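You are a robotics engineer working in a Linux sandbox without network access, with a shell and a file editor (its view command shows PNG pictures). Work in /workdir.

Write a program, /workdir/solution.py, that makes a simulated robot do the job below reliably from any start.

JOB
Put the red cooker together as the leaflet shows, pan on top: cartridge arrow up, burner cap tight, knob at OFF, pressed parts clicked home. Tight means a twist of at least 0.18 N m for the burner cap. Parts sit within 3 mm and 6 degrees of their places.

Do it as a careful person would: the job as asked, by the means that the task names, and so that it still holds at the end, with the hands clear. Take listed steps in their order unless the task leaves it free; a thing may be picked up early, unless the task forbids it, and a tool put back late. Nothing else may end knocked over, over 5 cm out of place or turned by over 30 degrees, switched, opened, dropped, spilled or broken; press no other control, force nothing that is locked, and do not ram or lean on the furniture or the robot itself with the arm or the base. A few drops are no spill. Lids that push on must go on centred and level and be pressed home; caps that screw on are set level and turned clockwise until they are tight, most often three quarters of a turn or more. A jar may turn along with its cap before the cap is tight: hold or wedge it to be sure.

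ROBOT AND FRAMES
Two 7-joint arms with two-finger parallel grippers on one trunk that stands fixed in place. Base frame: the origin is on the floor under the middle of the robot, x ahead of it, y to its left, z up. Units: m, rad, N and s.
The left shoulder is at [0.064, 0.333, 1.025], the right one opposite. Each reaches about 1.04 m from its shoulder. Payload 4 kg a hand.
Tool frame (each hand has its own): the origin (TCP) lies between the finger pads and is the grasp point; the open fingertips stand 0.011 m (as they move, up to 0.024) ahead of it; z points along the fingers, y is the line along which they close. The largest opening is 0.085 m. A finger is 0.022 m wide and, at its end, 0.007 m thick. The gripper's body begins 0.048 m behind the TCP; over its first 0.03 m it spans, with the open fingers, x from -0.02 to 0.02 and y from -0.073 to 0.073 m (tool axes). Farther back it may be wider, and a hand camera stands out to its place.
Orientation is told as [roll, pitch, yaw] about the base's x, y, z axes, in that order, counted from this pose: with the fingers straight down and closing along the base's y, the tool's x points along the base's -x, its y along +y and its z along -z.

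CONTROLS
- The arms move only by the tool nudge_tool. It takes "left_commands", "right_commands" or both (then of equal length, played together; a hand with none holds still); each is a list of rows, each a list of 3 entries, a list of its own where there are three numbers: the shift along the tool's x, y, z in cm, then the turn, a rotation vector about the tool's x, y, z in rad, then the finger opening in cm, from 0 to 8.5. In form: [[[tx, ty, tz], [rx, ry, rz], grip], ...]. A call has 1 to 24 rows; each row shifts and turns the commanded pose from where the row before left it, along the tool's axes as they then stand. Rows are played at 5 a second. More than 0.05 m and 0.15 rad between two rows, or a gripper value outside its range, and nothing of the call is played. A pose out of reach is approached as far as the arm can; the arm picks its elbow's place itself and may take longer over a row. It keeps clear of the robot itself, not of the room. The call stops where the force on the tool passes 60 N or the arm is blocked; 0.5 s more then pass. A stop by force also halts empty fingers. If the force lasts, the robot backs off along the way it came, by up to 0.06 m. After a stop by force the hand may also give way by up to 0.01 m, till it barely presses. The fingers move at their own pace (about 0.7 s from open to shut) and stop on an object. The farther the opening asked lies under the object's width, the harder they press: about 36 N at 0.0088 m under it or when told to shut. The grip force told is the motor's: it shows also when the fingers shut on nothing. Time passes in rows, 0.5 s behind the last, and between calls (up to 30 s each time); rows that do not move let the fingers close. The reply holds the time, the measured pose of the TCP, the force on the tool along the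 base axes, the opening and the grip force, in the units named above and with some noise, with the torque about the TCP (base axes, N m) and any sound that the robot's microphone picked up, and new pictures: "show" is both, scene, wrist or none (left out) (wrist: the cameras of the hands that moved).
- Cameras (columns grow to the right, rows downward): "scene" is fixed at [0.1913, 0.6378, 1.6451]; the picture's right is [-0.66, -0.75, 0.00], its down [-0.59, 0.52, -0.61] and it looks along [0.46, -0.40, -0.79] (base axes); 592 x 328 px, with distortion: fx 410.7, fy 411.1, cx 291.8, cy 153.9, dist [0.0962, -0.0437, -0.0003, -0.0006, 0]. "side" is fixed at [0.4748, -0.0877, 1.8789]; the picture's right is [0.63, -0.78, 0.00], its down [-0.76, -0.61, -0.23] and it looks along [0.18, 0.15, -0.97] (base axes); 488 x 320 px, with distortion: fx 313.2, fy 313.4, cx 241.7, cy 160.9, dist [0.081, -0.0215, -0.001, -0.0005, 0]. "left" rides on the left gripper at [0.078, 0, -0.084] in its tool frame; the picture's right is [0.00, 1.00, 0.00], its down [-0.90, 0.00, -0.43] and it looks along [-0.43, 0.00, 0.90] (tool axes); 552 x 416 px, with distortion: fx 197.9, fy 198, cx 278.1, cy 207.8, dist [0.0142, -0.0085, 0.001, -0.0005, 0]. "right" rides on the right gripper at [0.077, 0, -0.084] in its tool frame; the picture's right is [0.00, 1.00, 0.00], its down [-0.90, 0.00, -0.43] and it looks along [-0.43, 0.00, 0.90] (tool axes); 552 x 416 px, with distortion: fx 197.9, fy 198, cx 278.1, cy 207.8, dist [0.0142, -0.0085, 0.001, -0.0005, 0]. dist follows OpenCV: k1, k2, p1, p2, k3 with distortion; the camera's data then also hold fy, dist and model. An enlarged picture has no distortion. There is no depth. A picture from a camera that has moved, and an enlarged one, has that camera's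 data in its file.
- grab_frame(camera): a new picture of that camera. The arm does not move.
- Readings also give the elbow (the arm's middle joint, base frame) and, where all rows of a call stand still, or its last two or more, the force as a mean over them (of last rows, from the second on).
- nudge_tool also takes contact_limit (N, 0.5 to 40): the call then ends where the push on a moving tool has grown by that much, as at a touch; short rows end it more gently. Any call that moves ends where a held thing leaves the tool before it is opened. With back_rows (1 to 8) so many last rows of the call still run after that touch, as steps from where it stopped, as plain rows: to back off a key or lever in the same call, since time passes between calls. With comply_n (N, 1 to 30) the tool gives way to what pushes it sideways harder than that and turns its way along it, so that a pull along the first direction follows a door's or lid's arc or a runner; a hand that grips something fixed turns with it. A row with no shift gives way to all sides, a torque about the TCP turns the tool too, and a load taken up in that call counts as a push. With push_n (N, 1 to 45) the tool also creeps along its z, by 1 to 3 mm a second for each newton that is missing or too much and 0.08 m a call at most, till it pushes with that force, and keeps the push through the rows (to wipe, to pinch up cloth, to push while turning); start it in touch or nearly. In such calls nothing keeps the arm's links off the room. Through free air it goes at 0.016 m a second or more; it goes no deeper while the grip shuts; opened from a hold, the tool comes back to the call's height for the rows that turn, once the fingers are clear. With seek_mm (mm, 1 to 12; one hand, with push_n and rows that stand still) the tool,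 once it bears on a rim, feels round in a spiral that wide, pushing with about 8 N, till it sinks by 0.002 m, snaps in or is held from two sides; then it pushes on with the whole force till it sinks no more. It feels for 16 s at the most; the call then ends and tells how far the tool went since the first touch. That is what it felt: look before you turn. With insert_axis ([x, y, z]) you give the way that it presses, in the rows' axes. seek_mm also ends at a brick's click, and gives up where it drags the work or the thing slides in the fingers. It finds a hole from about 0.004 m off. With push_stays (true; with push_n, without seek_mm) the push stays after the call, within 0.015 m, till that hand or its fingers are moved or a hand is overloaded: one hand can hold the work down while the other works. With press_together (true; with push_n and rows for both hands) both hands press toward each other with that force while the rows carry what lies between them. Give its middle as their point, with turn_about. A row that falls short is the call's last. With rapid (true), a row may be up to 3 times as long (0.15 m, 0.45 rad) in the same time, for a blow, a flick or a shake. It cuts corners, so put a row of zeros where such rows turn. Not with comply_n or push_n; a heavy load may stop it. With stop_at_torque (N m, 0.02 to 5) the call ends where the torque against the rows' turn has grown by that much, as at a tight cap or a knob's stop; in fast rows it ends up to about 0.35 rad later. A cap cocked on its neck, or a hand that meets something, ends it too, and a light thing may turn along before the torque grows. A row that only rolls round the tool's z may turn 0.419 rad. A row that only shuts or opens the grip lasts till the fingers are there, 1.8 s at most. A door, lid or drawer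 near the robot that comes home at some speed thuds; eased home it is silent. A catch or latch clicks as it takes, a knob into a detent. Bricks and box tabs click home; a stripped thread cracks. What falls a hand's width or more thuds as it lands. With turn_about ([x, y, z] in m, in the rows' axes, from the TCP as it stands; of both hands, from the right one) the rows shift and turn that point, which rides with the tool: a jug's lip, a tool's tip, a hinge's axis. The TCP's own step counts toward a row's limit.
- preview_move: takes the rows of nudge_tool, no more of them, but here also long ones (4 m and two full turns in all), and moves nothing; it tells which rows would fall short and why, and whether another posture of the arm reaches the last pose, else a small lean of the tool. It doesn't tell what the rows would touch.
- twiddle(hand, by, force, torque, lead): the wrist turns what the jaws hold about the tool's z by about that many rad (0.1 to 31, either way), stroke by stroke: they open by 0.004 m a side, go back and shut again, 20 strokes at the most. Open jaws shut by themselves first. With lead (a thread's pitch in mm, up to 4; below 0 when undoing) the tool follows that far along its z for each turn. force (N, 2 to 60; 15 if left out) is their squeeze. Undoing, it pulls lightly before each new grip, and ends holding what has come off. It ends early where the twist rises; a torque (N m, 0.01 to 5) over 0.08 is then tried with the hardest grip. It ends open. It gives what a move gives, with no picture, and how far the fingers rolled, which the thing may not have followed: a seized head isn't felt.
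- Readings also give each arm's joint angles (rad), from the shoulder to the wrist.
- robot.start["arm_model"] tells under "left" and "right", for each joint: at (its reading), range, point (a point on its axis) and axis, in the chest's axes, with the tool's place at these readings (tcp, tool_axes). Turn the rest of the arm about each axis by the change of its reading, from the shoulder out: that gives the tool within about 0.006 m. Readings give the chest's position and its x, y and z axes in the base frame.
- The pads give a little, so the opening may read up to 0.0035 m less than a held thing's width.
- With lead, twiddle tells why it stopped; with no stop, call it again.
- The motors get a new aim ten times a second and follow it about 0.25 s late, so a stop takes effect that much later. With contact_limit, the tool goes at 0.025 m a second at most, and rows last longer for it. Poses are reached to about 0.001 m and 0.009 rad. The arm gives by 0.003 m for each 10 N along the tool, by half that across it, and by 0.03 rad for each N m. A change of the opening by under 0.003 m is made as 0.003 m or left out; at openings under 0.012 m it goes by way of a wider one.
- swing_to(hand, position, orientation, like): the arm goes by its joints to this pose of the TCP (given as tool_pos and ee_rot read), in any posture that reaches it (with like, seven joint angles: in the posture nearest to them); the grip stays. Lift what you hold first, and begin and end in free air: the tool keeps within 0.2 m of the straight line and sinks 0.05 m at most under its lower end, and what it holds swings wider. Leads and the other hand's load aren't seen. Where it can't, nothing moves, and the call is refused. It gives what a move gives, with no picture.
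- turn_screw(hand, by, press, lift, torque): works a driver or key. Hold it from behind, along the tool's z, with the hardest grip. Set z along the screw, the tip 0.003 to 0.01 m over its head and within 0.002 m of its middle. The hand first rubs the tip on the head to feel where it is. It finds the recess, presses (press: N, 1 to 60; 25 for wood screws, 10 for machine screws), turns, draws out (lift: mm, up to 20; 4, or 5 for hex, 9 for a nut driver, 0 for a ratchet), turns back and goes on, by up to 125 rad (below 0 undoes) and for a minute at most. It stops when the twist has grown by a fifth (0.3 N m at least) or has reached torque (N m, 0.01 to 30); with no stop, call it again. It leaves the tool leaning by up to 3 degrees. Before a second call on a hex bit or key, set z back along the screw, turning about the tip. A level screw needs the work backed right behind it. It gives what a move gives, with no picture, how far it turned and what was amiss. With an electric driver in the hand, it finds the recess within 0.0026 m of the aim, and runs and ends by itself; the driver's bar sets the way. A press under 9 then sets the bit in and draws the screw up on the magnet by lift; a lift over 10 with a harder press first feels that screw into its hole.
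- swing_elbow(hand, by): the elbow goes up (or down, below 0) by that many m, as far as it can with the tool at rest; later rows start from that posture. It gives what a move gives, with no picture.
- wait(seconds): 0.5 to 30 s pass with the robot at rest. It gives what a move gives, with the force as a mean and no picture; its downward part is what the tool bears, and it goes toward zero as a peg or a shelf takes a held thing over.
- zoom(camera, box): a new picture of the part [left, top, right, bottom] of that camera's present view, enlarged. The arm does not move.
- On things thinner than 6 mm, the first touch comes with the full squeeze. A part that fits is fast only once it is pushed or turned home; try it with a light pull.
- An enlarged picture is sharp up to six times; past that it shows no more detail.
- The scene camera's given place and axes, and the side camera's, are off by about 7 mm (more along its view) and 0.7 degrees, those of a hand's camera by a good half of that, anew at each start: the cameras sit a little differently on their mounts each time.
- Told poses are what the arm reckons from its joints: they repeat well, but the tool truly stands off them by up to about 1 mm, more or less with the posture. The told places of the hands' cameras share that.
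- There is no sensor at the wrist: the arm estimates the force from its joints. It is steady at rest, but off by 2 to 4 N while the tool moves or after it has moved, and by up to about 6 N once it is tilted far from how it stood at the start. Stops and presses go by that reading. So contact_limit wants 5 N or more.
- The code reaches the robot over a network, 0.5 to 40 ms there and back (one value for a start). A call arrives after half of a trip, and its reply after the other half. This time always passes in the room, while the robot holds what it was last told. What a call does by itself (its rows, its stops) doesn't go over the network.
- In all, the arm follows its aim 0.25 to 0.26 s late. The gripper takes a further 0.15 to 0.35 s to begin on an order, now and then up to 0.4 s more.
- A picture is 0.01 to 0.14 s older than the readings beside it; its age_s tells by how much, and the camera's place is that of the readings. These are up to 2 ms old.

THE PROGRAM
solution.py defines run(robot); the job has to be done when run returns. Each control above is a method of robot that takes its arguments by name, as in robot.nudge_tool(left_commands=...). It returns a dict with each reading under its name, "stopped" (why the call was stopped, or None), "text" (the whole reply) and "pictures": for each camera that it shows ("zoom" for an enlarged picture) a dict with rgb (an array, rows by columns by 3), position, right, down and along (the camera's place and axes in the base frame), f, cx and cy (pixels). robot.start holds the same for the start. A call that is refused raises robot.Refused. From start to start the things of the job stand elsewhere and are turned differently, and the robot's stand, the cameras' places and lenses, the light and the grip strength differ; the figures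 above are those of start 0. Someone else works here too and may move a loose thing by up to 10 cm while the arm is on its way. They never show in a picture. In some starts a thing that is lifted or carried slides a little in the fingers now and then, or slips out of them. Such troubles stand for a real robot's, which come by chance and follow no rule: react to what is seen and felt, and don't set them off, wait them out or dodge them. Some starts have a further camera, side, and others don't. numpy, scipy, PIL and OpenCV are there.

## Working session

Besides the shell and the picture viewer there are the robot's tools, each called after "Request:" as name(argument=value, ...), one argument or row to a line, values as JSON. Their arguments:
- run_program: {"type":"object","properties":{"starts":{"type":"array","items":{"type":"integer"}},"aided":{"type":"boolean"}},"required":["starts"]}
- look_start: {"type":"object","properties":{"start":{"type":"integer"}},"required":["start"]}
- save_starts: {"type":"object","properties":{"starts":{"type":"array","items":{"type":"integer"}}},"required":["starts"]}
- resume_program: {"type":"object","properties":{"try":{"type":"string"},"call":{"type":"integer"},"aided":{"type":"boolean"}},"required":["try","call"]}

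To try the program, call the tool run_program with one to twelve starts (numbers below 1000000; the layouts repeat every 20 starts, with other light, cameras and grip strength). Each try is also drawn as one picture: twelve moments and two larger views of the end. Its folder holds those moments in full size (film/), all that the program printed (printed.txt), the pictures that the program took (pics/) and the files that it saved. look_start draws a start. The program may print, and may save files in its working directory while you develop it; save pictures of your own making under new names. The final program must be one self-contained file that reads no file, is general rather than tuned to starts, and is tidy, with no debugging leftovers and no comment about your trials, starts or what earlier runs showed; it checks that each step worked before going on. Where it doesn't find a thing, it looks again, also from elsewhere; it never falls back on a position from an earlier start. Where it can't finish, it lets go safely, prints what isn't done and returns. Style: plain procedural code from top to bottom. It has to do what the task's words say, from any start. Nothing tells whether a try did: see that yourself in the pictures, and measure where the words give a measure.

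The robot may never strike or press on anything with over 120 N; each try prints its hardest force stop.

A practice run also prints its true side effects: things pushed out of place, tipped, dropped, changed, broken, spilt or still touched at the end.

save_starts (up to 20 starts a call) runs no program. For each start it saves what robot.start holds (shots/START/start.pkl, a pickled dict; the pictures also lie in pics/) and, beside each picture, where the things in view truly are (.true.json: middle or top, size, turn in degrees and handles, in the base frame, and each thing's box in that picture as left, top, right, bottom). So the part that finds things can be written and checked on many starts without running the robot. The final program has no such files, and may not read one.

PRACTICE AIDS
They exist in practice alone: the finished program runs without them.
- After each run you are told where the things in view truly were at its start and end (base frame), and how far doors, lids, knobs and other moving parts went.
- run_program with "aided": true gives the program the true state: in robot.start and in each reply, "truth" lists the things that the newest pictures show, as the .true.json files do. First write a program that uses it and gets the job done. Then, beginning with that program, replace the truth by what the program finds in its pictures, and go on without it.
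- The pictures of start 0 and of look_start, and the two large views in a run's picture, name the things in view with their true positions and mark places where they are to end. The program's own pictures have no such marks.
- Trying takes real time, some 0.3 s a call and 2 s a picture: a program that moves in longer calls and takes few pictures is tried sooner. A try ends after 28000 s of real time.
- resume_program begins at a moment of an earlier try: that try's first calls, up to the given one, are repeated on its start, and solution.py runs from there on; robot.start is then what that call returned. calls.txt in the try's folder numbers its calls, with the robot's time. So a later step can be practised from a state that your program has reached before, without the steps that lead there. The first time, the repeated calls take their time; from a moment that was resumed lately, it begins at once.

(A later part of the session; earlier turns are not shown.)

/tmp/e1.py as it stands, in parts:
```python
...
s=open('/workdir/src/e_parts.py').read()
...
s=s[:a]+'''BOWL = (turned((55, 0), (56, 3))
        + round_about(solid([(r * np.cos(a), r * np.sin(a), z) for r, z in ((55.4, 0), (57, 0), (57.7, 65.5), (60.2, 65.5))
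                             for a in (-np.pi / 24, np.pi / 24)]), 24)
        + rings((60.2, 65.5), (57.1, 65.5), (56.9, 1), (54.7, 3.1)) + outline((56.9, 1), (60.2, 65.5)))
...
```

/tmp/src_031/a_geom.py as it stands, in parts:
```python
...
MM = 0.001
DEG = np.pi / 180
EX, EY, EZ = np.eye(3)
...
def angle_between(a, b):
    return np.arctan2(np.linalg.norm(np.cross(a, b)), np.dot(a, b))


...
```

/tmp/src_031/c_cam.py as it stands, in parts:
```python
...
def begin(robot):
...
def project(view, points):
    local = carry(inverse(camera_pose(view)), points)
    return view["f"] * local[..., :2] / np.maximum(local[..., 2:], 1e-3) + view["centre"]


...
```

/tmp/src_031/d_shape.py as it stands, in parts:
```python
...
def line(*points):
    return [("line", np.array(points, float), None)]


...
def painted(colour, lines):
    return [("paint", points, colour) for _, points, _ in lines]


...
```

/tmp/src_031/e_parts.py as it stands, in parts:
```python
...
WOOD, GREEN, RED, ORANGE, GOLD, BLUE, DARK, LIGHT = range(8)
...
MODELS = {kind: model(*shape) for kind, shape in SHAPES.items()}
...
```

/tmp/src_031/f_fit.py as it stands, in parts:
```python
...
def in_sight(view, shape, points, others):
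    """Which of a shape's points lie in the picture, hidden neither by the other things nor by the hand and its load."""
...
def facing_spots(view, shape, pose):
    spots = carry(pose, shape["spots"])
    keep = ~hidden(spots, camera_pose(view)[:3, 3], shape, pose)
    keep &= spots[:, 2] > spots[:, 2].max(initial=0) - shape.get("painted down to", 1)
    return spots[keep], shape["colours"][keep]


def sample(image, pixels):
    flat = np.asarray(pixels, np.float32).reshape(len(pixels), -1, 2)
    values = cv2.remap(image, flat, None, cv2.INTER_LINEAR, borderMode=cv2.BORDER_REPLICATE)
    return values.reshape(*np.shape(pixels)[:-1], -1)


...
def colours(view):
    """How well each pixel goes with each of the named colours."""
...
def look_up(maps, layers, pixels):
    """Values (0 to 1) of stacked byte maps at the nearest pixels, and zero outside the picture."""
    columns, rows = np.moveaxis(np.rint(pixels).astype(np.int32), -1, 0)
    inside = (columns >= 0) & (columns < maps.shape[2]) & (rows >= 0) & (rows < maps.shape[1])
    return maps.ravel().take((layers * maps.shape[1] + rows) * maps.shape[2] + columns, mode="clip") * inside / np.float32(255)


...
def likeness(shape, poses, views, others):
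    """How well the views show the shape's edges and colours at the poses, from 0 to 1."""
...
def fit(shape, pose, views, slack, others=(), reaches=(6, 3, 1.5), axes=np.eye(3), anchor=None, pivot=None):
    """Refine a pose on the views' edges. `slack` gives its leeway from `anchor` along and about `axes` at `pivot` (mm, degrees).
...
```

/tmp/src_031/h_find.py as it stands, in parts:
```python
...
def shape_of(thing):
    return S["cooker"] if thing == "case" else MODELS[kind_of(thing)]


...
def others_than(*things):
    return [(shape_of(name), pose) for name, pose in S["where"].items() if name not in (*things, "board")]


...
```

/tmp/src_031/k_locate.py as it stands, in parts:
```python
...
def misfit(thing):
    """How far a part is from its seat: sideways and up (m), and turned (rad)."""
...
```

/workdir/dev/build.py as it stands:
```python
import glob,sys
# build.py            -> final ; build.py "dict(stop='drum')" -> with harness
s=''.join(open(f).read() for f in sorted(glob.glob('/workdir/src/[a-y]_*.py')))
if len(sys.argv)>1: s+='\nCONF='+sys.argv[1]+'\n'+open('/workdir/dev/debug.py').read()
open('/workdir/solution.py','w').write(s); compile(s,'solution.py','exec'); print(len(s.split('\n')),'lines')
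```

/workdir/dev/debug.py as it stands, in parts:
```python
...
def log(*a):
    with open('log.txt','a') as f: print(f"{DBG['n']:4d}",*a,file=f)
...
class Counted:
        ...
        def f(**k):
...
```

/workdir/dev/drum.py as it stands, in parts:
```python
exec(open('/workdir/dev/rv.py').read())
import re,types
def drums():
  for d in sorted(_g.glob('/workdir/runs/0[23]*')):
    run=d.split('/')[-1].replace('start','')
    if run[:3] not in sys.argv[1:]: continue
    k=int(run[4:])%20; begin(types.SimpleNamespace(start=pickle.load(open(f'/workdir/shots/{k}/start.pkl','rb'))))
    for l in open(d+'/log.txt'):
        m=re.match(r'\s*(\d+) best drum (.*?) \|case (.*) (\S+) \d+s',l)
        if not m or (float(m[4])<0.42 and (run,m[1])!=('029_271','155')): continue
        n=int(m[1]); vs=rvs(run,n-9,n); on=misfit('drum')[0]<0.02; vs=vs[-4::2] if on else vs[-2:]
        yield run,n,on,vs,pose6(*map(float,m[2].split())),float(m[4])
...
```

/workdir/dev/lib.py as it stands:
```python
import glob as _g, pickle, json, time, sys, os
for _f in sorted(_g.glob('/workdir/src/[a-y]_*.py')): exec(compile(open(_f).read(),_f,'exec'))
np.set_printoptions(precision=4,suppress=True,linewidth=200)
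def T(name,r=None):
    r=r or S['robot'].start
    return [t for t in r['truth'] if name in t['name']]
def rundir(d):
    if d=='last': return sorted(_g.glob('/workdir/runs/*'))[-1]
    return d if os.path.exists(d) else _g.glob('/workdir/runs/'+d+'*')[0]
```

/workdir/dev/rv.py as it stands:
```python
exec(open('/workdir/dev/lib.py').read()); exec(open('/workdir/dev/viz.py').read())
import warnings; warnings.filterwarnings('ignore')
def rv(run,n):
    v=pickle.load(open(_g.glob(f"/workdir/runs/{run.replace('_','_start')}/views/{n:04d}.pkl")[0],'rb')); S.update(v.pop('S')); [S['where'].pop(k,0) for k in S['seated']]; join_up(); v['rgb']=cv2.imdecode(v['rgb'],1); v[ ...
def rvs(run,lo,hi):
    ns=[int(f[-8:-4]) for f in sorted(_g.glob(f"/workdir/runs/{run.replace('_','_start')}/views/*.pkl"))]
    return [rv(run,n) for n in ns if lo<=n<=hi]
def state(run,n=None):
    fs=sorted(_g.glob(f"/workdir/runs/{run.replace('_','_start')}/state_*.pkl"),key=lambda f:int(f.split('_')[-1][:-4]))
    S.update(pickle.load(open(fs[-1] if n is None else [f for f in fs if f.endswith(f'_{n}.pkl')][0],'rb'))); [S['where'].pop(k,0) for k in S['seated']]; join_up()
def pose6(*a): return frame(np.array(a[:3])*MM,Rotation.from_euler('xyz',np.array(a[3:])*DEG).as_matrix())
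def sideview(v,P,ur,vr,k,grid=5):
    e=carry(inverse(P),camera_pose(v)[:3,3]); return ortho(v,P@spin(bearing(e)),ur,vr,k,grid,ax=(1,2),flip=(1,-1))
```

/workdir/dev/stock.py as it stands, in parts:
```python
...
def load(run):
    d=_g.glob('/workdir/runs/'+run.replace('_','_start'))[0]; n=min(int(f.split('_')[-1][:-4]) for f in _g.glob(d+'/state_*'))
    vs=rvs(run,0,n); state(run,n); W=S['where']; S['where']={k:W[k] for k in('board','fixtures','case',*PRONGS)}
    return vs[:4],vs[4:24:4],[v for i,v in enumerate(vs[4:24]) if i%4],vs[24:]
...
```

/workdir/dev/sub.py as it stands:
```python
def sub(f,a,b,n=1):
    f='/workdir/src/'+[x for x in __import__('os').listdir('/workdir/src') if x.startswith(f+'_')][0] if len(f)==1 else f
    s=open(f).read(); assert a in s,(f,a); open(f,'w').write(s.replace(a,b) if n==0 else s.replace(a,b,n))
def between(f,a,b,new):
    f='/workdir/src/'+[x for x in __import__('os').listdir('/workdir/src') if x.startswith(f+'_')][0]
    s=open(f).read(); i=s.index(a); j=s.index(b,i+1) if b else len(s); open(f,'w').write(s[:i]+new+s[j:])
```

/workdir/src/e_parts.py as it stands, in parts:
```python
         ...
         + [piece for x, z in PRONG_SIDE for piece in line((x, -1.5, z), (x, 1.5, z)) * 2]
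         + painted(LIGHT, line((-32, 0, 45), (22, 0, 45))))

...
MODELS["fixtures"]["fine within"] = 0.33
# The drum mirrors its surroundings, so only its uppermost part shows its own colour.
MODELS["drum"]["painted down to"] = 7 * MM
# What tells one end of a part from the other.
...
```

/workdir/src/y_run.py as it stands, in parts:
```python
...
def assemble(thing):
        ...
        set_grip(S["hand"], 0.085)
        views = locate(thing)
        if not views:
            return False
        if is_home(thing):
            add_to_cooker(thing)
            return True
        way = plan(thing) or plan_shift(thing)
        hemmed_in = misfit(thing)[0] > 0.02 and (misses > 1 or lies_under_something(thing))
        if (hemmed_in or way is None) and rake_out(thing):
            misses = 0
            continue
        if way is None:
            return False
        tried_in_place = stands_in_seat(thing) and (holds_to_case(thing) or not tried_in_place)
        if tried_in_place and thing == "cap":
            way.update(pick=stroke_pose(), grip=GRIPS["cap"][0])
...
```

Request:
run_program(
  starts=[301,302,304,305,308,310,313,314],
)

```text
start 301: the program ran to its end; ended at 1122 s after 591 calls; force stops 0; side effects: none; picture: runs/031_start301/film.png
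truly, at the start (base frame, m): red cooker case middle [0.685, 0.075, 0.794], turned -90.0 degrees; burner drum middle [0.566, 0.539, 0.765], turned 87.0 degrees; square drip plate middle [0.749, 0.5, 0.759], turned -17.0 degrees; pan prong middle [0.815, 0.286, 0.777], turned -90.0 degrees; pan prong middle [0.77, 0.286, 0.777], turned -90.0 degrees; pan prong middle [0.725, 0.286, 0.777], turned -90.0 degrees; pan prong middle [0.68, 0.286, 0.777], turned -90.0 degrees; short orange cartridge middle [0.599, -0.183, 0.786], turned 180.0 degrees; cartridge hood middle [0.76, -0.165, 0.783], turned 90.0 degrees; little custard pan middle [0.734, -0.424, 0.78], turned -161.0 degrees; spark pin middle [0.503, 0.008, 0.749], turned -169.0 degrees; burner cap middle [0.575, 0.415, 0.76], turned -90.0 degrees; pointer knob middle [0.492, 0.346, 0.756], turned 83.0 degrees; lever grip middle [0.585, 0.267, 0.761], turned -33.0 degrees
truly, at the end (base frame, m): red cooker case middle [0.684, 0.075, 0.794], turned -90.0 degrees; burner drum middle [0.685, 0.13, 0.811], turned 31.0 degrees; square drip plate middle [0.685, 0.129, 0.809], turned 0.0 degrees; pan prong middle [0.637, 0.177, 0.83], turned 136.0 degrees; pan prong middle [0.732, 0.177, 0.83], turned 45.0 degrees; pan prong middle [0.638, 0.082, 0.83], turned -135.0 degrees; pan prong middle [0.733, 0.082, 0.83], turned -45.0 degrees; short orange cartridge middle [0.703, -0.02, 0.8], turned 90.0 degrees; cartridge hood middle [0.704, -0.019, 0.823], turned -90.0 degrees; little custard pan middle [0.667, 0.179, 0.899], turned 110.0 degrees; spark pin middle [0.648, 0.13, 0.812], turned -166.0 degrees; burner cap middle [0.684, 0.13, 0.832], turned -84.0 degrees; pointer knob middle [0.608, -0.042, 0.828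], turned -90.0 degrees; lever grip middle [0.605, 0.01, 0.826], turned -127.0 degrees
The cooker is put together.
[]

start 302: the program ran to its end; ended at 1010 s after 559 calls; force stops 0; side effects: none; picture: runs/031_start302/film.png
truly, at the start (base frame, m): red cooker case middle [0.695, 0.084, 0.794], turned -90.0 degrees; burner drum middle [0.614, 0.536, 0.765], turned -172.0 degrees; square drip plate middle [0.758, 0.449, 0.759], turned -90.0 degrees; pan prong middle [0.827, 0.294, 0.777], turned -90.0 degrees; pan prong middle [0.782, 0.294, 0.777], turned -90.0 degrees; pan prong middle [0.737, 0.295, 0.777], turned -90.0 degrees; pan prong middle [0.692, 0.295, 0.777], turned -90.0 degrees; short orange cartridge middle [0.608, -0.173, 0.786], turned 180.0 degrees; cartridge hood middle [0.768, -0.157, 0.783], turned 90.0 degrees; little custard pan middle [0.726, -0.406, 0.781], turned -5.0 degrees; spark pin middle [0.516, 0.235, 0.75], turned -113.0 degrees; burner cap middle [0.53, 0.452, 0.759], turned 41.0 degrees; pointer knob middle [0.535, 0.333, 0.766], turned -79.0 degrees; lever grip middle [0.522, 0.184, 0.752], turned 89.0 degrees; cooker board middle [0.695, 0.089, 0.763], turned -90.0 degrees
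truly, at the end (base frame, m): red cooker case middle [0.696, 0.084, 0.794], turned -91.0 degrees; burner drum middle [0.696, 0.139, 0.811], turned -165.0 degrees; square drip plate middle [0.697, 0.138, 0.809], turned -1.0 degrees; pan prong middle [0.65, 0.186, 0.83], turned 134.0 degrees; pan prong middle [0.745, 0.184, 0.83], turned 44.0 degrees; pan prong middle [0.649, 0.092, 0.83], turned -136.0 degrees; pan prong middle [0.743, 0.09, 0.83], turned -46.0 degrees; short orange cartridge middle [0.713, -0.011, 0.8], turned 89.0 degrees; cartridge hood middle [0.713, -0.011, 0.823], turned -91.0 degrees; little custard pan middle [0.677, 0.19, 0.899], turned 109.0 degrees; spark pin middle [0.66, 0.139, 0.812], turned -110.0 degrees; burner cap middle [0.696, 0.139, 0.832], turned 155.0 degrees; pointer knob middle [0.618, -0.032, 0.828], turned -90.0 degrees; lever grip middle [0.616, 0.02, 0.826], turned 104.0 degrees
The cooker is put together.
[]

start 304: the program ran to its end; ended at 1254 s after 661 calls; force stops 0; side effects: none; picture: runs/031_start304/film.png
truly, at the start (base frame, m): red cooker case middle [0.682, 0.11, 0.794], turned -92.0 degrees; burner drum middle [0.552, 0.527, 0.765], turned -146.0 degrees; square drip plate middle [0.751, 0.491, 0.759], turned -17.0 degrees; pan prong middle [0.819, 0.317, 0.777], turned -92.0 degrees; pan prong middle [0.774, 0.318, 0.777], turned -92.0 degrees; pan prong middle [0.729, 0.32, 0.777], turned -92.0 degrees; pan prong middle [0.684, 0.321, 0.777], turned -92.0 degrees; short orange cartridge middle [0.588, -0.145, 0.786], turned 178.0 degrees; cartridge hood middle [0.749, -0.132, 0.783], turned 88.0 degrees; little custard pan middle [0.823, -0.326, 0.801], turned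 -17.0 degrees; spark pin middle [0.65, 0.334, 0.758], turned 164.0 degrees; burner cap middle [0.55, 0.436, 0.76], turned -106.0 degrees; pointer knob middle [0.505, 0.304, 0.759], turned -110.0 degrees; lever grip middle [0.58, 0.336, 0.761], turned 173.0 degrees; cooker board middle [0.682, 0.115, 0.763], turned -92.0 degrees
truly, at the end (base frame, m): red cooker case middle [0.682, 0.11, 0.794], turned -92.0 degrees; burner drum middle [0.685, 0.165, 0.811], turned -162.0 degrees; square drip plate middle [0.684, 0.166, 0.809], turned -1.0 degrees; pan prong middle [0.638, 0.214, 0.83], turned 133.0 degrees; pan prong middle [0.732, 0.213, 0.83], turned 44.0 degrees; pan prong middle [0.636, 0.12, 0.83], turned -136.0 degrees; pan prong middle [0.73, 0.118, 0.83], turned -46.0 degrees; short orange cartridge middle [0.699, 0.015, 0.8], turned 88.0 degrees; cartridge hood middle [0.698, 0.016, 0.823], turned -92.0 degrees; little custard pan middle [0.667, 0.217, 0.899], turned 109.0 degrees; spark pin middle [0.648, 0.166, 0.812], turned -117.0 degrees; burner cap middle [0.684, 0.165, 0.832], turned -91.0 degrees; pointer knob middle [0.602, -0.004, 0.828], turned -93.0 degrees; lever grip middle [0.601, 0.048, 0.826], turned 35.0 degrees
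The cooker is put together.
[]

start 305: the program ran to its end; ended at 1029 s after 551 calls; force stops 0; side effects: none; picture: runs/031_start305/film.png
truly, at the start (base frame, m): red cooker case middle [0.685, 0.073, 0.794], turned -90.0 degrees; burner drum middle [0.596, 0.484, 0.765], turned -37.0 degrees; square drip plate middle [0.747, 0.438, 0.759], turned -90.0 degrees; pan prong middle [0.816, 0.283, 0.777], turned -90.0 degrees; pan prong middle [0.771, 0.284, 0.777], turned -90.0 degrees; pan prong middle [0.726, 0.284, 0.777], turned -90.0 degrees; pan prong middle [0.681, 0.284, 0.777], turned -90.0 degrees; short orange cartridge middle [0.598, -0.184, 0.786], turned 180.0 degrees; cartridge hood middle [0.758, -0.167, 0.783], turned 90.0 degrees; little custard pan middle [0.653, -0.343, 0.801], turned 178.0 degrees; spark pin middle [0.613, 0.251, 0.758], turned -129.0 degrees; burner cap middle [0.598, 0.402, 0.76], turned -93.0 degrees; pointer knob middle [0.648, 0.297, 0.766], turned -176.0 degrees; lever grip middle [0.591, 0.326, 0.761], turned -151.0 degrees; cooker board middle [0.685, 0.078, 0.763], turned -90.0 degrees
truly, at the end (base frame, m): red cooker case middle [0.685, 0.073, 0.794], turned -90.0 degrees; burner drum middle [0.685, 0.128, 0.811], turned 163.0 degrees; square drip plate middle [0.686, 0.128, 0.809], turned -90.0 degrees; pan prong middle [0.639, 0.175, 0.83], turned 135.0 degrees; pan prong middle [0.734, 0.175, 0.83], turned 45.0 degrees; pan prong middle [0.639, 0.081, 0.83], turned -135.0 degrees; pan prong middle [0.734, 0.08, 0.83], turned -45.0 degrees; short orange cartridge middle [0.703, -0.022, 0.8], turned 90.0 degrees; cartridge hood middle [0.702, -0.021, 0.823], turned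 -90.0 degrees; little custard pan middle [0.667, 0.179, 0.899], turned 109.0 degrees; spark pin middle [0.649, 0.128, 0.812], turned -125.0 degrees; burner cap middle [0.685, 0.128, 0.832], turned -71.0 degrees; pointer knob middle [0.607, -0.044, 0.828], turned -90.0 degrees; lever grip middle [0.606, 0.008, 0.826], turned 172.0 degrees
The cooker is put together.
[]

start 308: the program ran to its end; ended at 1192 s after 623 calls; force stops 0; side effects: none; picture: runs/031_start308/film.png
truly, at the start (base frame, m): red cooker case middle [0.685, 0.125, 0.794], turned -90.0 degrees; burner drum middle [0.622, 0.568, 0.765], turned 28.0 degrees; square drip plate middle [0.777, 0.51, 0.759], turned 92.0 degrees; pan prong middle [0.815, 0.336, 0.777], turned -90.0 degrees; pan prong middle [0.77, 0.336, 0.777], turned -90.0 degrees; pan prong middle [0.725, 0.336, 0.777], turned -90.0 degrees; pan prong middle [0.68, 0.336, 0.777], turned -90.0 degrees; short orange cartridge middle [0.599, -0.133, 0.786], turned 180.0 degrees; cartridge hood middle [0.76, -0.115, 0.783], turned 90.0 degrees; little custard pan middle [0.743, -0.299, 0.801], turned -171.0 degrees; spark pin middle [0.542, 0.309, 0.758], turned -87.0 degrees; burner cap middle [0.637, 0.411, 0.76], turned 179.0 degrees; pointer knob middle [0.594, 0.328, 0.766], turned -106.0 degrees; lever grip middle [0.48, 0.136, 0.748], turned -78.0 degrees
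truly, at the end (base frame, m): red cooker case middle [0.685, 0.125, 0.794], turned -90.0 degrees; burner drum middle [0.685, 0.18, 0.811], turned 74.0 degrees; square drip plate middle [0.684, 0.18, 0.809], turned 90.0 degrees; pan prong middle [0.637, 0.228, 0.83], turned 135.0 degrees; pan prong middle [0.732, 0.227, 0.83], turned 45.0 degrees; pan prong middle [0.637, 0.132, 0.83], turned -135.0 degrees; pan prong middle [0.732, 0.132, 0.83], turned -45.0 degrees; short orange cartridge middle [0.704, 0.03, 0.8], turned 90.0 degrees; cartridge hood middle [0.704, 0.031, 0.823], turned -90.0 degrees; little custard pan middle [0.666, 0.23, 0.899], turned 110.0 degrees; spark pin middle [0.649, 0.18, 0.812], turned -42.0 degrees; burner cap middle [0.685, 0.18, 0.832], turned -118.0 degrees; pointer knob middle [0.608, 0.008, 0.828], turned -90.0 degrees; lever grip middle [0.606, 0.06, 0.826], turned -108.0 degrees
The cooker is put together.
[]

start 310: the program ran to its end; ended at 1073 s after 573 calls; force stops 0; side effects: none; picture: runs/031_start310/film.png
truly, at the start (base frame, m): red cooker case middle [0.682, 0.115, 0.794], turned -91.0 degrees; burner drum middle [0.54, 0.531, 0.765], turned -176.0 degrees; square drip plate middle [0.772, 0.493, 0.759], turned 159.0 degrees; pan prong middle [0.815, 0.324, 0.777], turned -91.0 degrees; pan prong middle [0.77, 0.325, 0.777], turned -91.0 degrees; pan prong middle [0.725, 0.326, 0.777], turned -91.0 degrees; pan prong middle [0.68, 0.326, 0.777], turned -91.0 degrees; short orange cartridge middle [0.593, -0.141, 0.786], turned 179.0 degrees; cartridge hood middle [0.754, -0.126, 0.783], turned 89.0 degrees; little custard pan middle [0.698, -0.302, 0.801], turned 178.0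 degrees; spark pin middle [0.576, 0.321, 0.758], turned 162.0 degrees; burner cap middle [0.559, 0.455, 0.76], turned 164.0 degrees; pointer knob middle [0.621, 0.368, 0.766], turned 179.0 degrees; lever grip middle [0.528, 0.292, 0.761], turned -108.0 degrees
truly, at the end (base frame, m): red cooker case middle [0.682, 0.115, 0.794], turned -91.0 degrees; burner drum middle [0.683, 0.17, 0.811], turned 121.0 degrees; square drip plate middle [0.683, 0.17, 0.809], turned 179.0 degrees; pan prong middle [0.636, 0.218, 0.83], turned 134.0 degrees; pan prong middle [0.73, 0.217, 0.83], turned 44.0 degrees; pan prong middle [0.635, 0.123, 0.83], turned -136.0 degrees; pan prong middle [0.73, 0.122, 0.83], turned -46.0 degrees; short orange cartridge middle [0.7, 0.02, 0.8], turned 89.0 degrees; cartridge hood middle [0.699, 0.02, 0.823], turned -90.0 degrees; little custard pan middle [0.663, 0.222, 0.899], turned 109.0 degrees; spark pin middle [0.646, 0.171, 0.812], turned -125.0 degrees; burner cap middle [0.682, 0.17, 0.832], turned 177.0 degrees; pointer knob middle [0.603, -0.001, 0.828], turned -90.0 degrees; lever grip middle [0.602, 0.051, 0.826], turned -103.0 degrees
The cooker is put together.
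[]

start 313: the program ran to its end; ended at 1134 s after 618 calls; force stops 0; side effects: none; picture: runs/031_start313/film.png
truly, at the start (base frame, m): red cooker case middle [0.676, 0.073, 0.794], turned -90.0 degrees; burner drum middle [0.59, 0.5, 0.765], turned 3.0 degrees; square drip plate middle [0.738, 0.437, 0.759], turned -90.0 degrees; pan prong middle [0.807, 0.283, 0.777], turned -90.0 degrees; pan prong middle [0.762, 0.283, 0.777], turned -90.0 degrees; pan prong middle [0.717, 0.283, 0.777], turned -90.0 degrees; pan prong middle [0.672, 0.284, 0.777], turned -90.0 degrees; short orange cartridge middle [0.589, -0.184, 0.786], turned 180.0 degrees; cartridge hood middle [0.75, -0.168, 0.783], turned 90.0 degrees; little custard pan middle [0.751, -0.397, 0.801], turned -93.0 degrees; spark pin middle [0.514, 0.102, 0.758], turned 59.0 degrees; burner cap middle [0.509, 0.42, 0.759], turned 106.0 degrees; pointer knob middle [0.552, 0.338, 0.766], turned -40.0 degrees; lever grip middle [0.573, 0.252, 0.761], turned -93.0 degrees
truly, at the end (base frame, m): red cooker case middle [0.676, 0.072, 0.794], turned -90.0 degrees; burner drum middle [0.676, 0.127, 0.811], turned -24.0 degrees; square drip plate middle [0.676, 0.128, 0.809], turned -90.0 degrees; pan prong middle [0.629, 0.175, 0.83], turned 135.0 degrees; pan prong middle [0.723, 0.175, 0.83], turned 45.0 degrees; pan prong middle [0.629, 0.08, 0.83], turned -135.0 degrees; pan prong middle [0.724, 0.081, 0.83], turned -45.0 degrees; short orange cartridge middle [0.694, -0.023, 0.8], turned 90.0 degrees; cartridge hood middle [0.694, -0.023, 0.823], turned -91.0 degrees; little custard pan middle [0.658, 0.178, 0.899], turned 110.0 degrees; spark pin middle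 [0.64, 0.128, 0.812], turned -146.0 degrees; burner cap middle [0.676, 0.127, 0.832], turned -69.0 degrees; pointer knob middle [0.598, -0.044, 0.828], turned -90.0 degrees; lever grip middle [0.597, 0.008, 0.826], turned 74.0 degrees
The cooker is put together.
[]

start 314: the program ran to its end; ended at 1203 s after 638 calls; force stops 0; side effects: none; picture: runs/031_start314/film.png
truly, at the start (base frame, m): red cooker case middle [0.685, 0.075, 0.794], turned -90.0 degrees; burner drum middle [0.561, 0.501, 0.765], turned -123.0 degrees; square drip plate middle [0.728, 0.487, 0.759], turned -167.0 degrees; pan prong middle [0.815, 0.286, 0.777], turned -90.0 degrees; pan prong middle [0.77, 0.286, 0.777], turned -90.0 degrees; pan prong middle [0.725, 0.286, 0.777], turned -90.0 degrees; pan prong middle [0.68, 0.286, 0.777], turned -90.0 degrees; short orange cartridge middle [0.599, -0.183, 0.786], turned 180.0 degrees; cartridge hood middle [0.76, -0.165, 0.783], turned 90.0 degrees; little custard pan middle [0.693, -0.412, 0.783], turned 171.0 degrees; spark pin middle [0.502, 0.206, 0.746], turned 171.0 degrees; burner cap middle [0.575, 0.415, 0.76], turned -90.0 degrees; pointer knob middle [0.507, 0.334, 0.76], turned 101.0 degrees; lever grip middle [0.497, -0.008, 0.749], turned 178.0 degrees; cooker board middle [0.685, 0.08, 0.763], turned -90.0 degrees
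truly, at the end (base frame, m): red cooker case middle [0.684, 0.075, 0.794], turned -90.0 degrees; burner drum middle [0.684, 0.13, 0.811], turned 179.0 degrees; square drip plate middle [0.683, 0.131, 0.809], turned 180.0 degrees; pan prong middle [0.636, 0.178, 0.83], turned 134.0 degrees; pan prong middle [0.731, 0.178, 0.83], turned 45.0 degrees; pan prong middle [0.636, 0.084, 0.83], turned -135.0 degrees; pan prong middle [0.731, 0.083, 0.83], turned -46.0 degrees; short orange cartridge middle [0.702, -0.02, 0.8], turned 90.0 degrees; cartridge hood middle [0.701, -0.02, 0.823], turned -90.0 degrees; little custard pan middle [0.666, 0.181, 0.899], turned 110.0 degrees; spark pin middle [0.648, 0.13, 0.812], turned -34.0 degrees; burner cap middle [0.684, 0.13, 0.832], turned -39.0 degrees; pointer knob middle [0.607, -0.042, 0.828], turned -90.0 degrees; lever grip middle [0.605, 0.01, 0.826], turned 121.0 degrees
The cooker is put together.
[]
```

```bash
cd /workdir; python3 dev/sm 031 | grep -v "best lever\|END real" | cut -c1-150
```

```text
## 031_start301
   63 hold pin True w 12.3 shift [1.4 1.1 1. ] turn [-1.2 0.2 5.4] 0.54 0.57 pic 2
   74 {cl40} F [-2.5 -2.6 6.9] w 12.0 | row 14 : TOUCH
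   74 NOTE fastened pin None -4.8
   85 home? pin False [0.2 0.6 0.4]
   564 home? pan False [2.7 0.2 1.3]
    pin:r55 pin:l0 drum:l0 cap:l0 plat:l0 p1:l10 p2:l0 p3:l10 p4:l13 cart:r75 hood:r12> hood:r12 leve:l24 knob:r30> knob:l12 pan:r15 pan:l3
## 031_start302
   204 {cl14} F [-0.1 -1. 0.1] w 0.0 | row 6 : the held thing left the tool; the commanded pose is now the measured one
   204 hold plate False w 0.0 shift [0. 0. 0.] turn [0. 0. 0.] 0.00 0.00 pic False
   205 LOST plate
   316 hold prong 3 True w 4.0 shift [0. 0.1 3.1] turn [-0.3 -2.5 -0.1] 0.52 0.67 pic 43
   349 hold prong 4 True w 65.7 shift [ 0.7 0.2 -4.4] turn [0.1 1.9 0. ] 0.41 0.80 pic 49
    pin:l55 drum:l0 cap:l45> cap:l0 plat:l0 plat:l0 p1:l10 p2:l0 p3:l10 p4:l13 cart:r75 hood:r12> hood:r12 leve:r24 knob:l0 pan:r30
## 031_start304
   294 hold prong 3 True w 65.6 shift [ 2. -0.3 0.3] turn [ 0.3 5.1 -0.5] 0.63 0.67 pic 41
   307 best prong 3 700.6 430.1 752.8 -90.3 0.2 -2.4 |case 7.9 320.2 0.7 -90.3 0.2 -0.6 0.39 1s pic 43
   307 best prong 3 700.6 430.0 752.9 -90.3 0.0 -2.4 |case 8.0 320.2 0.8 -90.3 0.0 -0.6 0.39 7s pic 44
   311 spot prong 3 701.0 429.4 753.5 -90.0 0.1 -2.3 [0.34, 0.24, 0.24] 0.72 2s
   315 best prong 3 700.3 430.1 753.1 -90.2 -0.2 -2.4 |case 7.6 320.2 1.0 -90.2 -0.2 -0.6 0.37 1s pic 45
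   315 best prong 3 700.3 430.0 753.1 -90.2 -0.2 -2.4 |case 7.6 320.2 1.0 -90.2 -0.2 -0.6 0.37 7s pic 46
   319 best prong 3 778.0 272.5 816.9 -94.0 3.3 119.7 |case 90.3 165.1 64.8 -94.0 3.3 121.5 0.20 1s pic 47
   319 best prong 3 779.7 274.3 824.5 17.5 -59.7 77.1 |case 92.0 167.0 72.4 17.5 -59.7 78.9 0.32 6s pic 48
   319 spot prong 3 False [] 0 0s
   319 spot prong 3 701.0 429.7 753.4 -90.0 0.0 -2.4 [0.47, 0.44, 0.43] 0.65 28s
   323 best prong 3 700.3 430.2 752.3 -89.6 0.4 -2.4 |case 7.7 320.3 0.2 -89.6 0.4 -0.6 0.37 1s pic 49
   323 best prong 3 700.3 430.2 752.3 -89.6 0.4 -2.4 |case 7.7 320.3 0.2 -89.6 0.4 -0.6 0.37 8s pic 50
   327 best prong 3 764.8 333.2 787.0 -60.3 -73.6 151.1 |case 75.2 225.4 34.9 -60.3 -73.6 152.9 0.14 1s pic 51
   327 best prong 3 743.2 285.5 805.4 158.4 2.1 -92.6 |case 55.1 177.1 53.3 158.4 2.1 -90.8 0.37 3s pic 52
   331 best prong 3 761.9 292.2 804.1 167.1 -12.9 93.2 |case 73.6 184.3 52.0 167.1 -12.9 95.0 0.19 1s pic 53
   331 best prong 3 781.9 303.2 802.0 -152.3 65.5 116.5 |case 93.3 195.9 49.9 -152.3 65.5 118.3 0.24 3s pic 54
   335 best prong 3 767.7 287.2 758.0 92.2 3.3 -96.9 |case 79.5 179.5 5.9 92.2 3.3 -95.1 0.08 0s pic 55
   335 best prong 3 780.5 296.9 804.9 166.8 -32.0 -85.4 |case 92.0 189.6 52.8 166.8 -32.0 -83.6 0.31 3s pic 56
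   362 spot prong 3 700.9 429.5 755.3 -91.8 0.4 -2.1 [0.49, 0.49] 0.8 13s
    pin:l90> pin:l45 drum:l0 cap:l0 plat:l0 p1:l10 p2:l0 p3:l13> p3:l55> p3:l10 p4:l13 cart:r75 hood:r12> hood:r12 leve:l45> leve:l0 knob:r12 pan:r15
## 031_start305
   90 took drum False w 68.4 t=174
   104 hold drum False w 44.0 shift [0. 0. 0.] turn [0. 0. 0.] 0.00 0.00 pic False
   105 LOST drum
   110 RAKE drum ('left', 'cost 2.9', '566.9 476.7 776.4 180.0 0.0 29.6', '552.1 502.7 776.4 180.0 0.0 29.6') 14s
   427 hold hood True w 16.0 shift [1.1 0.1 2.4] turn [0.4 3.1 0.2] 0.59 0.71 pic 60
   531 hold pan True w 4.8 shift [-3.3 0.3 -0.1] turn [-0.2 -0.4 1.5] 0.45 0.45 pic 77
    pin:l55 drum:l0 drum:l0 drum:l0 drum:l0 cap:l0 plat:l0 p1:l10 p2:l0 p3:l10 p4:l13 cart:r75 hood:r0 leve:l24 knob:l12 pan:r15
## 031_start308
   314 NOTE into prong 3 False [-1.3 -0.4 13.5]
   316 hold prong 3 True w 4.0 shift [4. 0.2 7. ] turn [ 0.3 6.7 -0.3] 0.47 0.73 pic 45
   326 NOTE into prong 3 False [10.3 9.5 14.5]
   328 hold prong 3 True w 4.0 shift [-3.6 -0.1 2.9] turn [-0.1 -0.4 0.1] 0.54 0.70 pic 48
   341 spot case 685.2 125.2 751.5 -0.1 -0.6 0.3 [0.44, 0.43, 0.26] 0.68 7s
   341 FIND CASE True 684.6 125.2 752.5 -0.0 -0.0 0.2
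   392 hold prong 4 True w 65.3 shift [ 2.1 0.3 -7. ] turn [0.3 3.9 0.3] 0.41 0.81 pic 59
   570 hold knob True w 9.9 shift [0.7 0. 5.7] turn [ 0.3 -2. 0. ] 0.23 0.57 pic 92
    pin:l70> pin:r15 drum:l0 cap:l0 plat:l0 p1:l10 p2:l0 p3:l0 p3:l0 p4:l8 cart:r75 hood:r12> hood:r12 leve:l70> leve:r0 knob:l0 pan:r30
## 031_start310
    pin:l90> pin:l35 drum:l0 cap:l0 plat:l0 p1:l10 p2:l0 p3:l0 p4:l13 cart:r75 hood:r12> hood:r12 leve:r45> leve:l0 knob:l12 pan:r30
## 031_start313
   175 {} F [-1.4 -0.6 0. ] w 43.2 | row 6 : the held thing left the tool; the commanded pose is now the measured one
   175 TRAVEL FAILED left 675.7 127.7 874.8 -179.9 0.3 44.6
   175 hold cap False w 43.2 shift [0. 0. 0.] turn [0. 0. 0.] 0.00 0.00 pic False
   176 LOST cap
   379 hold prong 4 True w 65.6 shift [ 0.5 0.1 -4.2] turn [ 0.3 3.2 -0.2] 0.38 0.79 pic 53
    pin:l90> pin:l35 drum:l0 cap:l45> cap:l0 cap:l0 plat:l0 p1:l10 p2:l0 p3:l0 p4:l8 cart:r75 hood:r0 leve:r45> leve:l0 knob:l12 pan:r3> pan:r15
## 031_start314
   435 took hood False w 31.5 t=834
   441 best hood 727.1 -266.4 750.6 -1.8 -0.1 100.4 |case 44.1 -341.6 -1.0 -1.8 -0.1 100.4 0.18 1s pic 62
   441 best hood 727.0 -266.5 750.7 -1.6 -0.1 100.5 |case 44.0 -341.7 -0.9 -1.6 -0.1 100.5 0.18 3s pic 63
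   446 spot hood 767.6 -259.6 751.1 -0.1 0.1 99.2 [0.76, 0.32, 0.14] 0.84 1s
   470 NOTE into hood False [ 1.6 5.3 13.7]
   588 hold knob True w 10.1 shift [ 3.6 -0.1 3. ] turn [ 0.3 6.4 -0.4] 0.26 0.63 pic 89
    pin:r90> pin:l35 drum:l0 cap:l0 plat:l0 p1:l10 p2:l0 p3:l10 p4:l13 cart:r75 hood:r12> hood:r12 hood:r12 leve:r90> leve:r45> leve:r0 knob:r12 pan:r
```

```bash
cd /workdir; W=170 dev/lg 031_301 62 105; W=150 dev/lg 031_304 285 312 | grep -v "^.... *{cl"; python3 - <<'E'
import cv2,numpy as np,glob
a=cv2.imread(glob.glob('runs/031_start304/dbg/043_*')[0])
b=cv2.imread(glob.glob('runs/031_start304/dbg/045_*')[0])
cv2.imwrite('v/a.jpg',np.vstack([a,b]))
E
```

```text
 62 {cl14} F [ 0.1 0.4 -0.5] w 12.3 | 
 63 hold pin True w 12.3 shift [1.4 1.1 1. ] turn [-1.2 0.2 5.4] 0.54 0.57 pic 2
 65 hold pin True w 12.3 shift [ 0. -0.1 0.1] turn [-0.1 -0.1 0.5] 0.45 0.49 pic 3
 67 case True moved 0.7 0.3 0.9 0.0 0.0 -0.0 to [685.8 75.7 753.7] 0.65 pic 4
 71 {cl6} F [-0.2 0.5 1.8] w 12.0 | row 9 : TOUCH
 71 NOTE into pin True [-0.2 0.8 0.3]
 72 {cl20} F [0.4 1.4 3.5] w 12.0 | row 8 : TOUCH
 73 {cl32} F [-1.1 -0.3 4.2] w 12.0 | row 12 : TOUCH
 74 {cl40} F [-2.5 -2.6 6.9] w 12.0 | row 14 : TOUCH
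 74 NOTE fastened pin None -4.8
 85 best pin 648.1 129.0 793.0 -0.3 0.3 0.3 |case -37.7 53.3 39.3 -0.3 0.3 0.3 0.56 1s pic 5
 85 case True moved -1.4 -1.6 -1.6 -0.0 0.0 -0.1 to [684.5 74.1 752.1] 0.78 pic 6
 85 home? pin False [0.2 0.6 0.4]
 85 PLAN pin ('left', 'seat', 'cost 0.0', 'tilt 0', 'w 12/28/28', 'lean 0') 1s
 91 took pin True w 12.0 t=186
 92 {cl20} F [-2.2 1.3 1.6] w 12.0 | heard: snap row 7 : TOUCH
 92 NOTE fastened pin True -0.8
 101 best pin 648.2 129.5 792.6 0.2 -0.1 -154.7 |case -36.3 55.4 40.5 0.2 -0.1 -154.7 0.65 1s pic 7
 101 case True moved 0.4 0.7 -0.0 -0.0 -0.0 -0.1 to [684.8 74.8 752. ] 0.78 pic 8
 101 home? pin True [0.4 0.3 0.2]
 101 ===== pin True call 101 t=198 real 327
 292 took prong 3 True w 65.6 t=594
 294 hold prong 3 True w 65.6 shift [ 2. -0.3 0.3] turn [ 0.3 5.1 -0.5] 0.63 0.67 pic 41
 296 hold prong 3 True w 65.6 shift [-0. 0.1 0.2] turn [0.2 0.4 0.1] 0.81 0.82 pic 42
 300 NOTE into prong 3 True [-0.7 0.2 -1.2]
 307 best prong 3 700.6 430.1 752.8 -90.3 0.2 -2.4 |case 7.9 320.2 0.7 -90.3 0.2 -0.6 0.39 1s pic 43
 307 best prong 3 700.6 430.0 752.9 -90.3 0.0 -2.4 |case 8.0 320.2 0.8 -90.3 0.0 -0.6 0.39 7s pic 44
 311 spot prong 3 701.0 429.4 753.5 -90.0 0.1 -2.3 [0.34, 0.24, 0.24] 0.72 2s
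```

View /workdir/v/a.jpg

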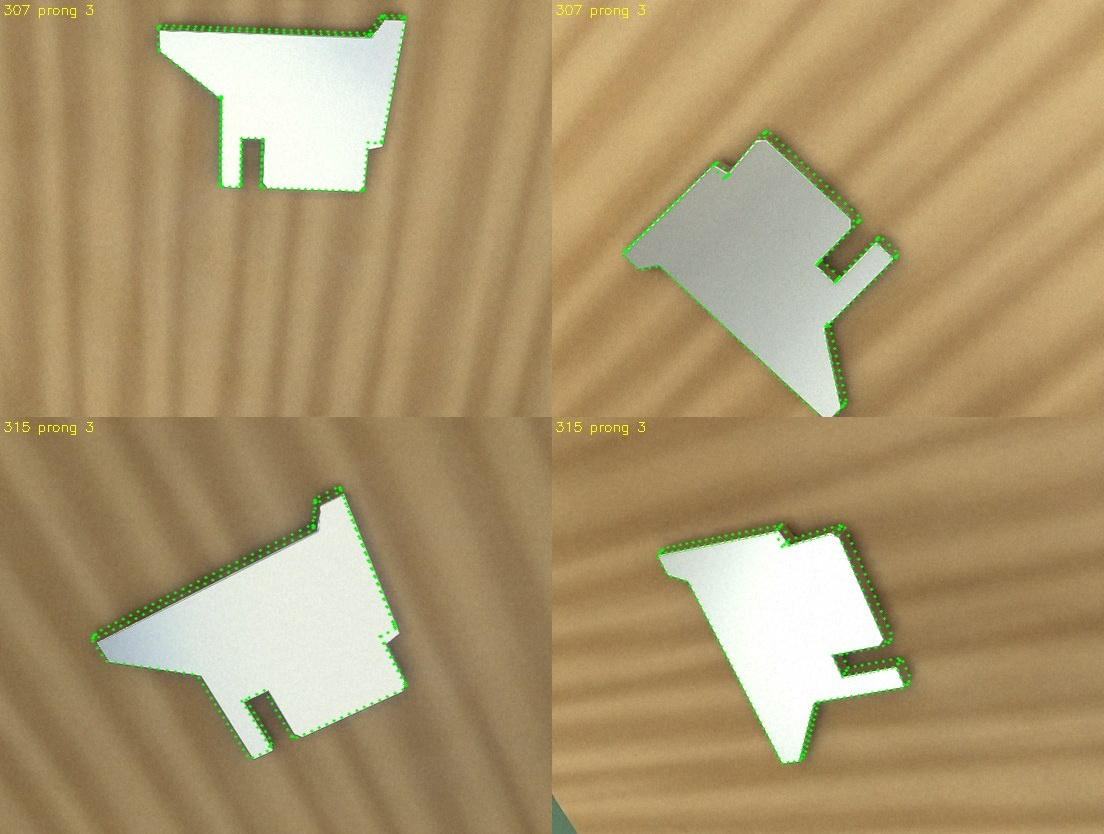

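```bash
cd /workdir; cat > dev/rescore.py <<'E'
# rescore.py kind runs... : old score -> new score of logged close looks
exec(open('/workdir/dev/rv.py').read())
import re,types
R=[]
for d in sorted(_g.glob('/workdir/runs/0[23]*')):
    run=d.split('/')[-1].replace('start','')
    if run[:3] not in sys.argv[2:]: continue
    k=int(run[4:])%20; begin(types.SimpleNamespace(start=pickle.load(open(f'/workdir/shots/{k}/start.pkl','rb'))))
    for l in open(d+'/log.txt'):
        m=re.match(r'\s*(\d+) best (%s(?: \d)?) (.*?) \|case (.*) (\S+) \d+s'%sys.argv[1],l)
        if not m: continue
        n,th=int(m[1]),m[2]; vs=rvs(run,n-9,n); on=misfit(th)[0]<0.02; vs=vs[-4::2] if on else vs[-2:]
        P=pose6(*map(float,m[3].split())); new=fit(shape_of(th),P,vs,(6,6,6,15,15,15),others_than(th),(4,2.5,1.5))[1]
        R.append((run[4:],n,float(m[5]),new,angle_between(P[:3,2],EZ)/DEG))
up=np.array([r[2:4] for r in R if r[4]<8 and r[2]>0.42]); print('upright',len(up),np.percentile(up,[0,10,50],axis=0).round(2).tolist())
print(' '.join('%s:%d %.2f>%.2f(%.0f)'%r for r in R if not(r[4]<8 and r[2]>0.42)))
E
python3 - <<'E'
import sys,re; sys.path.insert(0,'dev')
from sub import *
sub('e','''         + painted(LIGHT, line((-32, 0, 45), (22, 0, 45))))''','''         + painted(LIGHT, line((-32, 0, 45), (22, 0, 45)) + line((-10, -2, 28), (24, -2, 28)) + line((-10, 2, 28), (24, 2, 28))))''')
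sub('e','''# The drum mirrors its surroundings, so only its uppermost part shows its own colour.
MODELS["drum"]["painted down to"] = 7 * MM''','''# Polished parts mirror their surroundings, and show their own colour only where they face up.
MODELS["drum"]["painted down to"], MODELS["prong"]["painted down to"] = 7 * MM, 1.7 * MM''')
sub('y','misses > 1','misses > 2')
E
timeout 570 python3 dev/rescore.py prong 029 031
```

```text
upright 101 [[0.43, 0.66], [0.47, 0.71], [0.72, 0.8]]
256:254 0.41>0.69(0) 256:318 0.39>0.72(0) 256:350 0.42>0.72(0) 256:378 0.42>0.81(0) 257:312 0.34>0.69(6) 257:372 0.42>0.74(0) 257:432 0.41>0.80(0) 263:263 0.38>0.73(0) 263:284 0.59>0.81(10) 263:312 0.39>0.67(0) 263:406 0.40>0.81(0) 266:285 0.37>0.71(0) 266:371 0.30>0.25(96) 266:371 0.18>0.29(92) 266:379 0.47>0.42(19) 266:379 0.50>0.48(57) 269:405 0.31>0.71(0) 269:436 0.42>0.75(6) 269:457 0.27>0.53(65) 269:457 0.35>0.79(64) 269:495 0.38>0.75(0) 269:524 0.31>0.82(65) 271:287 0.35>0.68(0) 271:319 0.40>0.68(0) 271:352 0.39>0.73(0) 275:223 0.37>0.68(0) 275:338 0.36>0.85(0) 304:307 0.39>0.72(90) 304:307 0.39>0.73(90) 304:315 0.37>0.69(90) 304:315 0.37>0.69(90) 304:319 0.20>0.14(94) 304:319 0.32>0.31(61) 304:323 0.37>0.69(90) 304:323 0.37>0.69(90) 304:327 0.14>0.16(82) 304:327 0.37>0.23(158) 304:331 0.19>0.13(162) 304:331 0.24>0.24(112) 304:335 0.08>0.10(92) 304:335 0.31>0.22(146) 304:366 0.52>0.71(90) 304:366 0.52>0.71(90)
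```

```bash
cd /workdir; grep "^ 254 best\|^ 318 best" runs/029_start256/log.txt | cut -c1-150; python3 - <<'E'
exec(open('/workdir/dev/rv.py').read())
import types
begin(types.SimpleNamespace(start=pickle.load(open(f'/workdir/shots/16/start.pkl','rb'))))
vs=rvs('029_256',245,254)[-2:]
l=[l for l in open('runs/029_start256/log.txt') if l.startswith(' 254 best')][0].split()
P=pose6(*map(float,l[4:10])); sh=MODELS['prong']; th=l[2]+' '+l[3]
for v in vs:
    s,n=facing_spots(v,sh,P); k=in_sight(v,sh,s,others_than(th)); print(len(s),k.sum(),look_up(colours(v),n[k],project(v,s[k])).round(1), sample(v['rgb'],project(v,s[k]))[:3].tolist())
print(fit(sh,P,vs,(6,6,6,15,15,15),others_than(th),(4,2.5,1.5))[1], likeness(sh,[P,P],vs,others_than(th)))
E
```

```text
 254 best prong 1 689.5 375.5 751.5 -0.1 -0.3 -91.8 |case -2.0 210.9 -0.0 -0.1 -0.3 -90.6 0.70 0.41 1s pic 31
 318 best prong 3 779.4 372.8 751.2 -0.1 -0.2 -91.8 |case 87.8 210.0 -0.5 -0.1 -0.2 -90.5 0.73 0.39 1s pic 43
13 13 [1. 1. 1. 1. 1. 1. 1. 1. 1. 1. 1. 1. 1.] [[137, 138, 139], [135, 134, 138], [128, 131, 134]]
13 13 [1. 1. 1. 1. 1. 1. 1. 1. 1. 1. 1. 1. 1.] [[254, 254, 253], [253, 255, 255], [255, 255, 254]]
0.6927295456174785 0.6669674074661593
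```

```bash
cd /workdir; python3 dev/build.py; python3 - <<'E'
import ast,re,collections
s=open('/workdir/solution.py').read(); t=ast.parse(s)
uses=collections.Counter(n.id for n in ast.walk(t) if isinstance(n,ast.Name) and isinstance(n.ctx,ast.Load))
defs=[n.name for n in t.body if isinstance(n,ast.FunctionDef)]+[x.id for n in t.body if isinstance(n,ast.Assign) for tg in n.targets for x in ast.walk(tg) if isinstance(x,ast.Name)]
print('unused',[d for d in defs if not uses[d]]); print('dups',[d for d,c in collections.Counter(defs).items() if c>1])
L=s.split('\n'); print(len(L),[sum(len(l)>n for l in L) for n in (120,130,140,150)])
for f in t.body:
    if isinstance(f,ast.FunctionDef):
        loc={a.arg for a in f.args.args}|{n.id for n in ast.walk(f) if isinstance(n,ast.Name) and isinstance(n.ctx,ast.Store)}
        ld={n.id for n in ast.walk(f) if isinstance(n,ast.Name) and isinstance(n.ctx,ast.Load)}
        u=loc-ld-{'_'}; sh=loc&set(defs)
        if u or sh: print(f.name,'unused',u,'shadows',sh)
E
grep -n '"seated"\]\|S\["\w* *\w*"\]' -o solution.py | cut -d: -f2 | sort | uniq -c
```

```text
1930 lines
unused ['force', 'on_level']
dups ['MODELS']
1930 [67, 23, 7, 0]
reach_margin unused set() shadows {'lift', 'line'}
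joints_for unused set() shadows {'model'}
within_reach unused set() shadows {'line'}
model unused set() shadows {'run'}
edges_across unused set() shadows {'grid'}
rests_for unused set() shadows {'spot'}
peeping_pose unused set() shadows {'block'}
put_on_seat unused {'hand'} shadows set()
      1 S["board"]
      1 S["bowl"]
      2 S["cap"]
      4 S["case"]
      3 S["cast"]
      8 S["clicks"]
      2 S["cooker"]
      1 S["drum"]
      6 S["fast"]
      1 S["fixtures"]
      4 S["grip"]
     22 S["hand"]
      1 S["handle"]
     18 S["held"]
      3 S["lens"]
     11 S["mount"]
      1 S["plate"]
      1 S["prong"]
      7 S["read"]
      5 S["robot"]
      5 S["seated"]
      3 S["taken from"]
     59 S["where"]
      4 S["width"]
```

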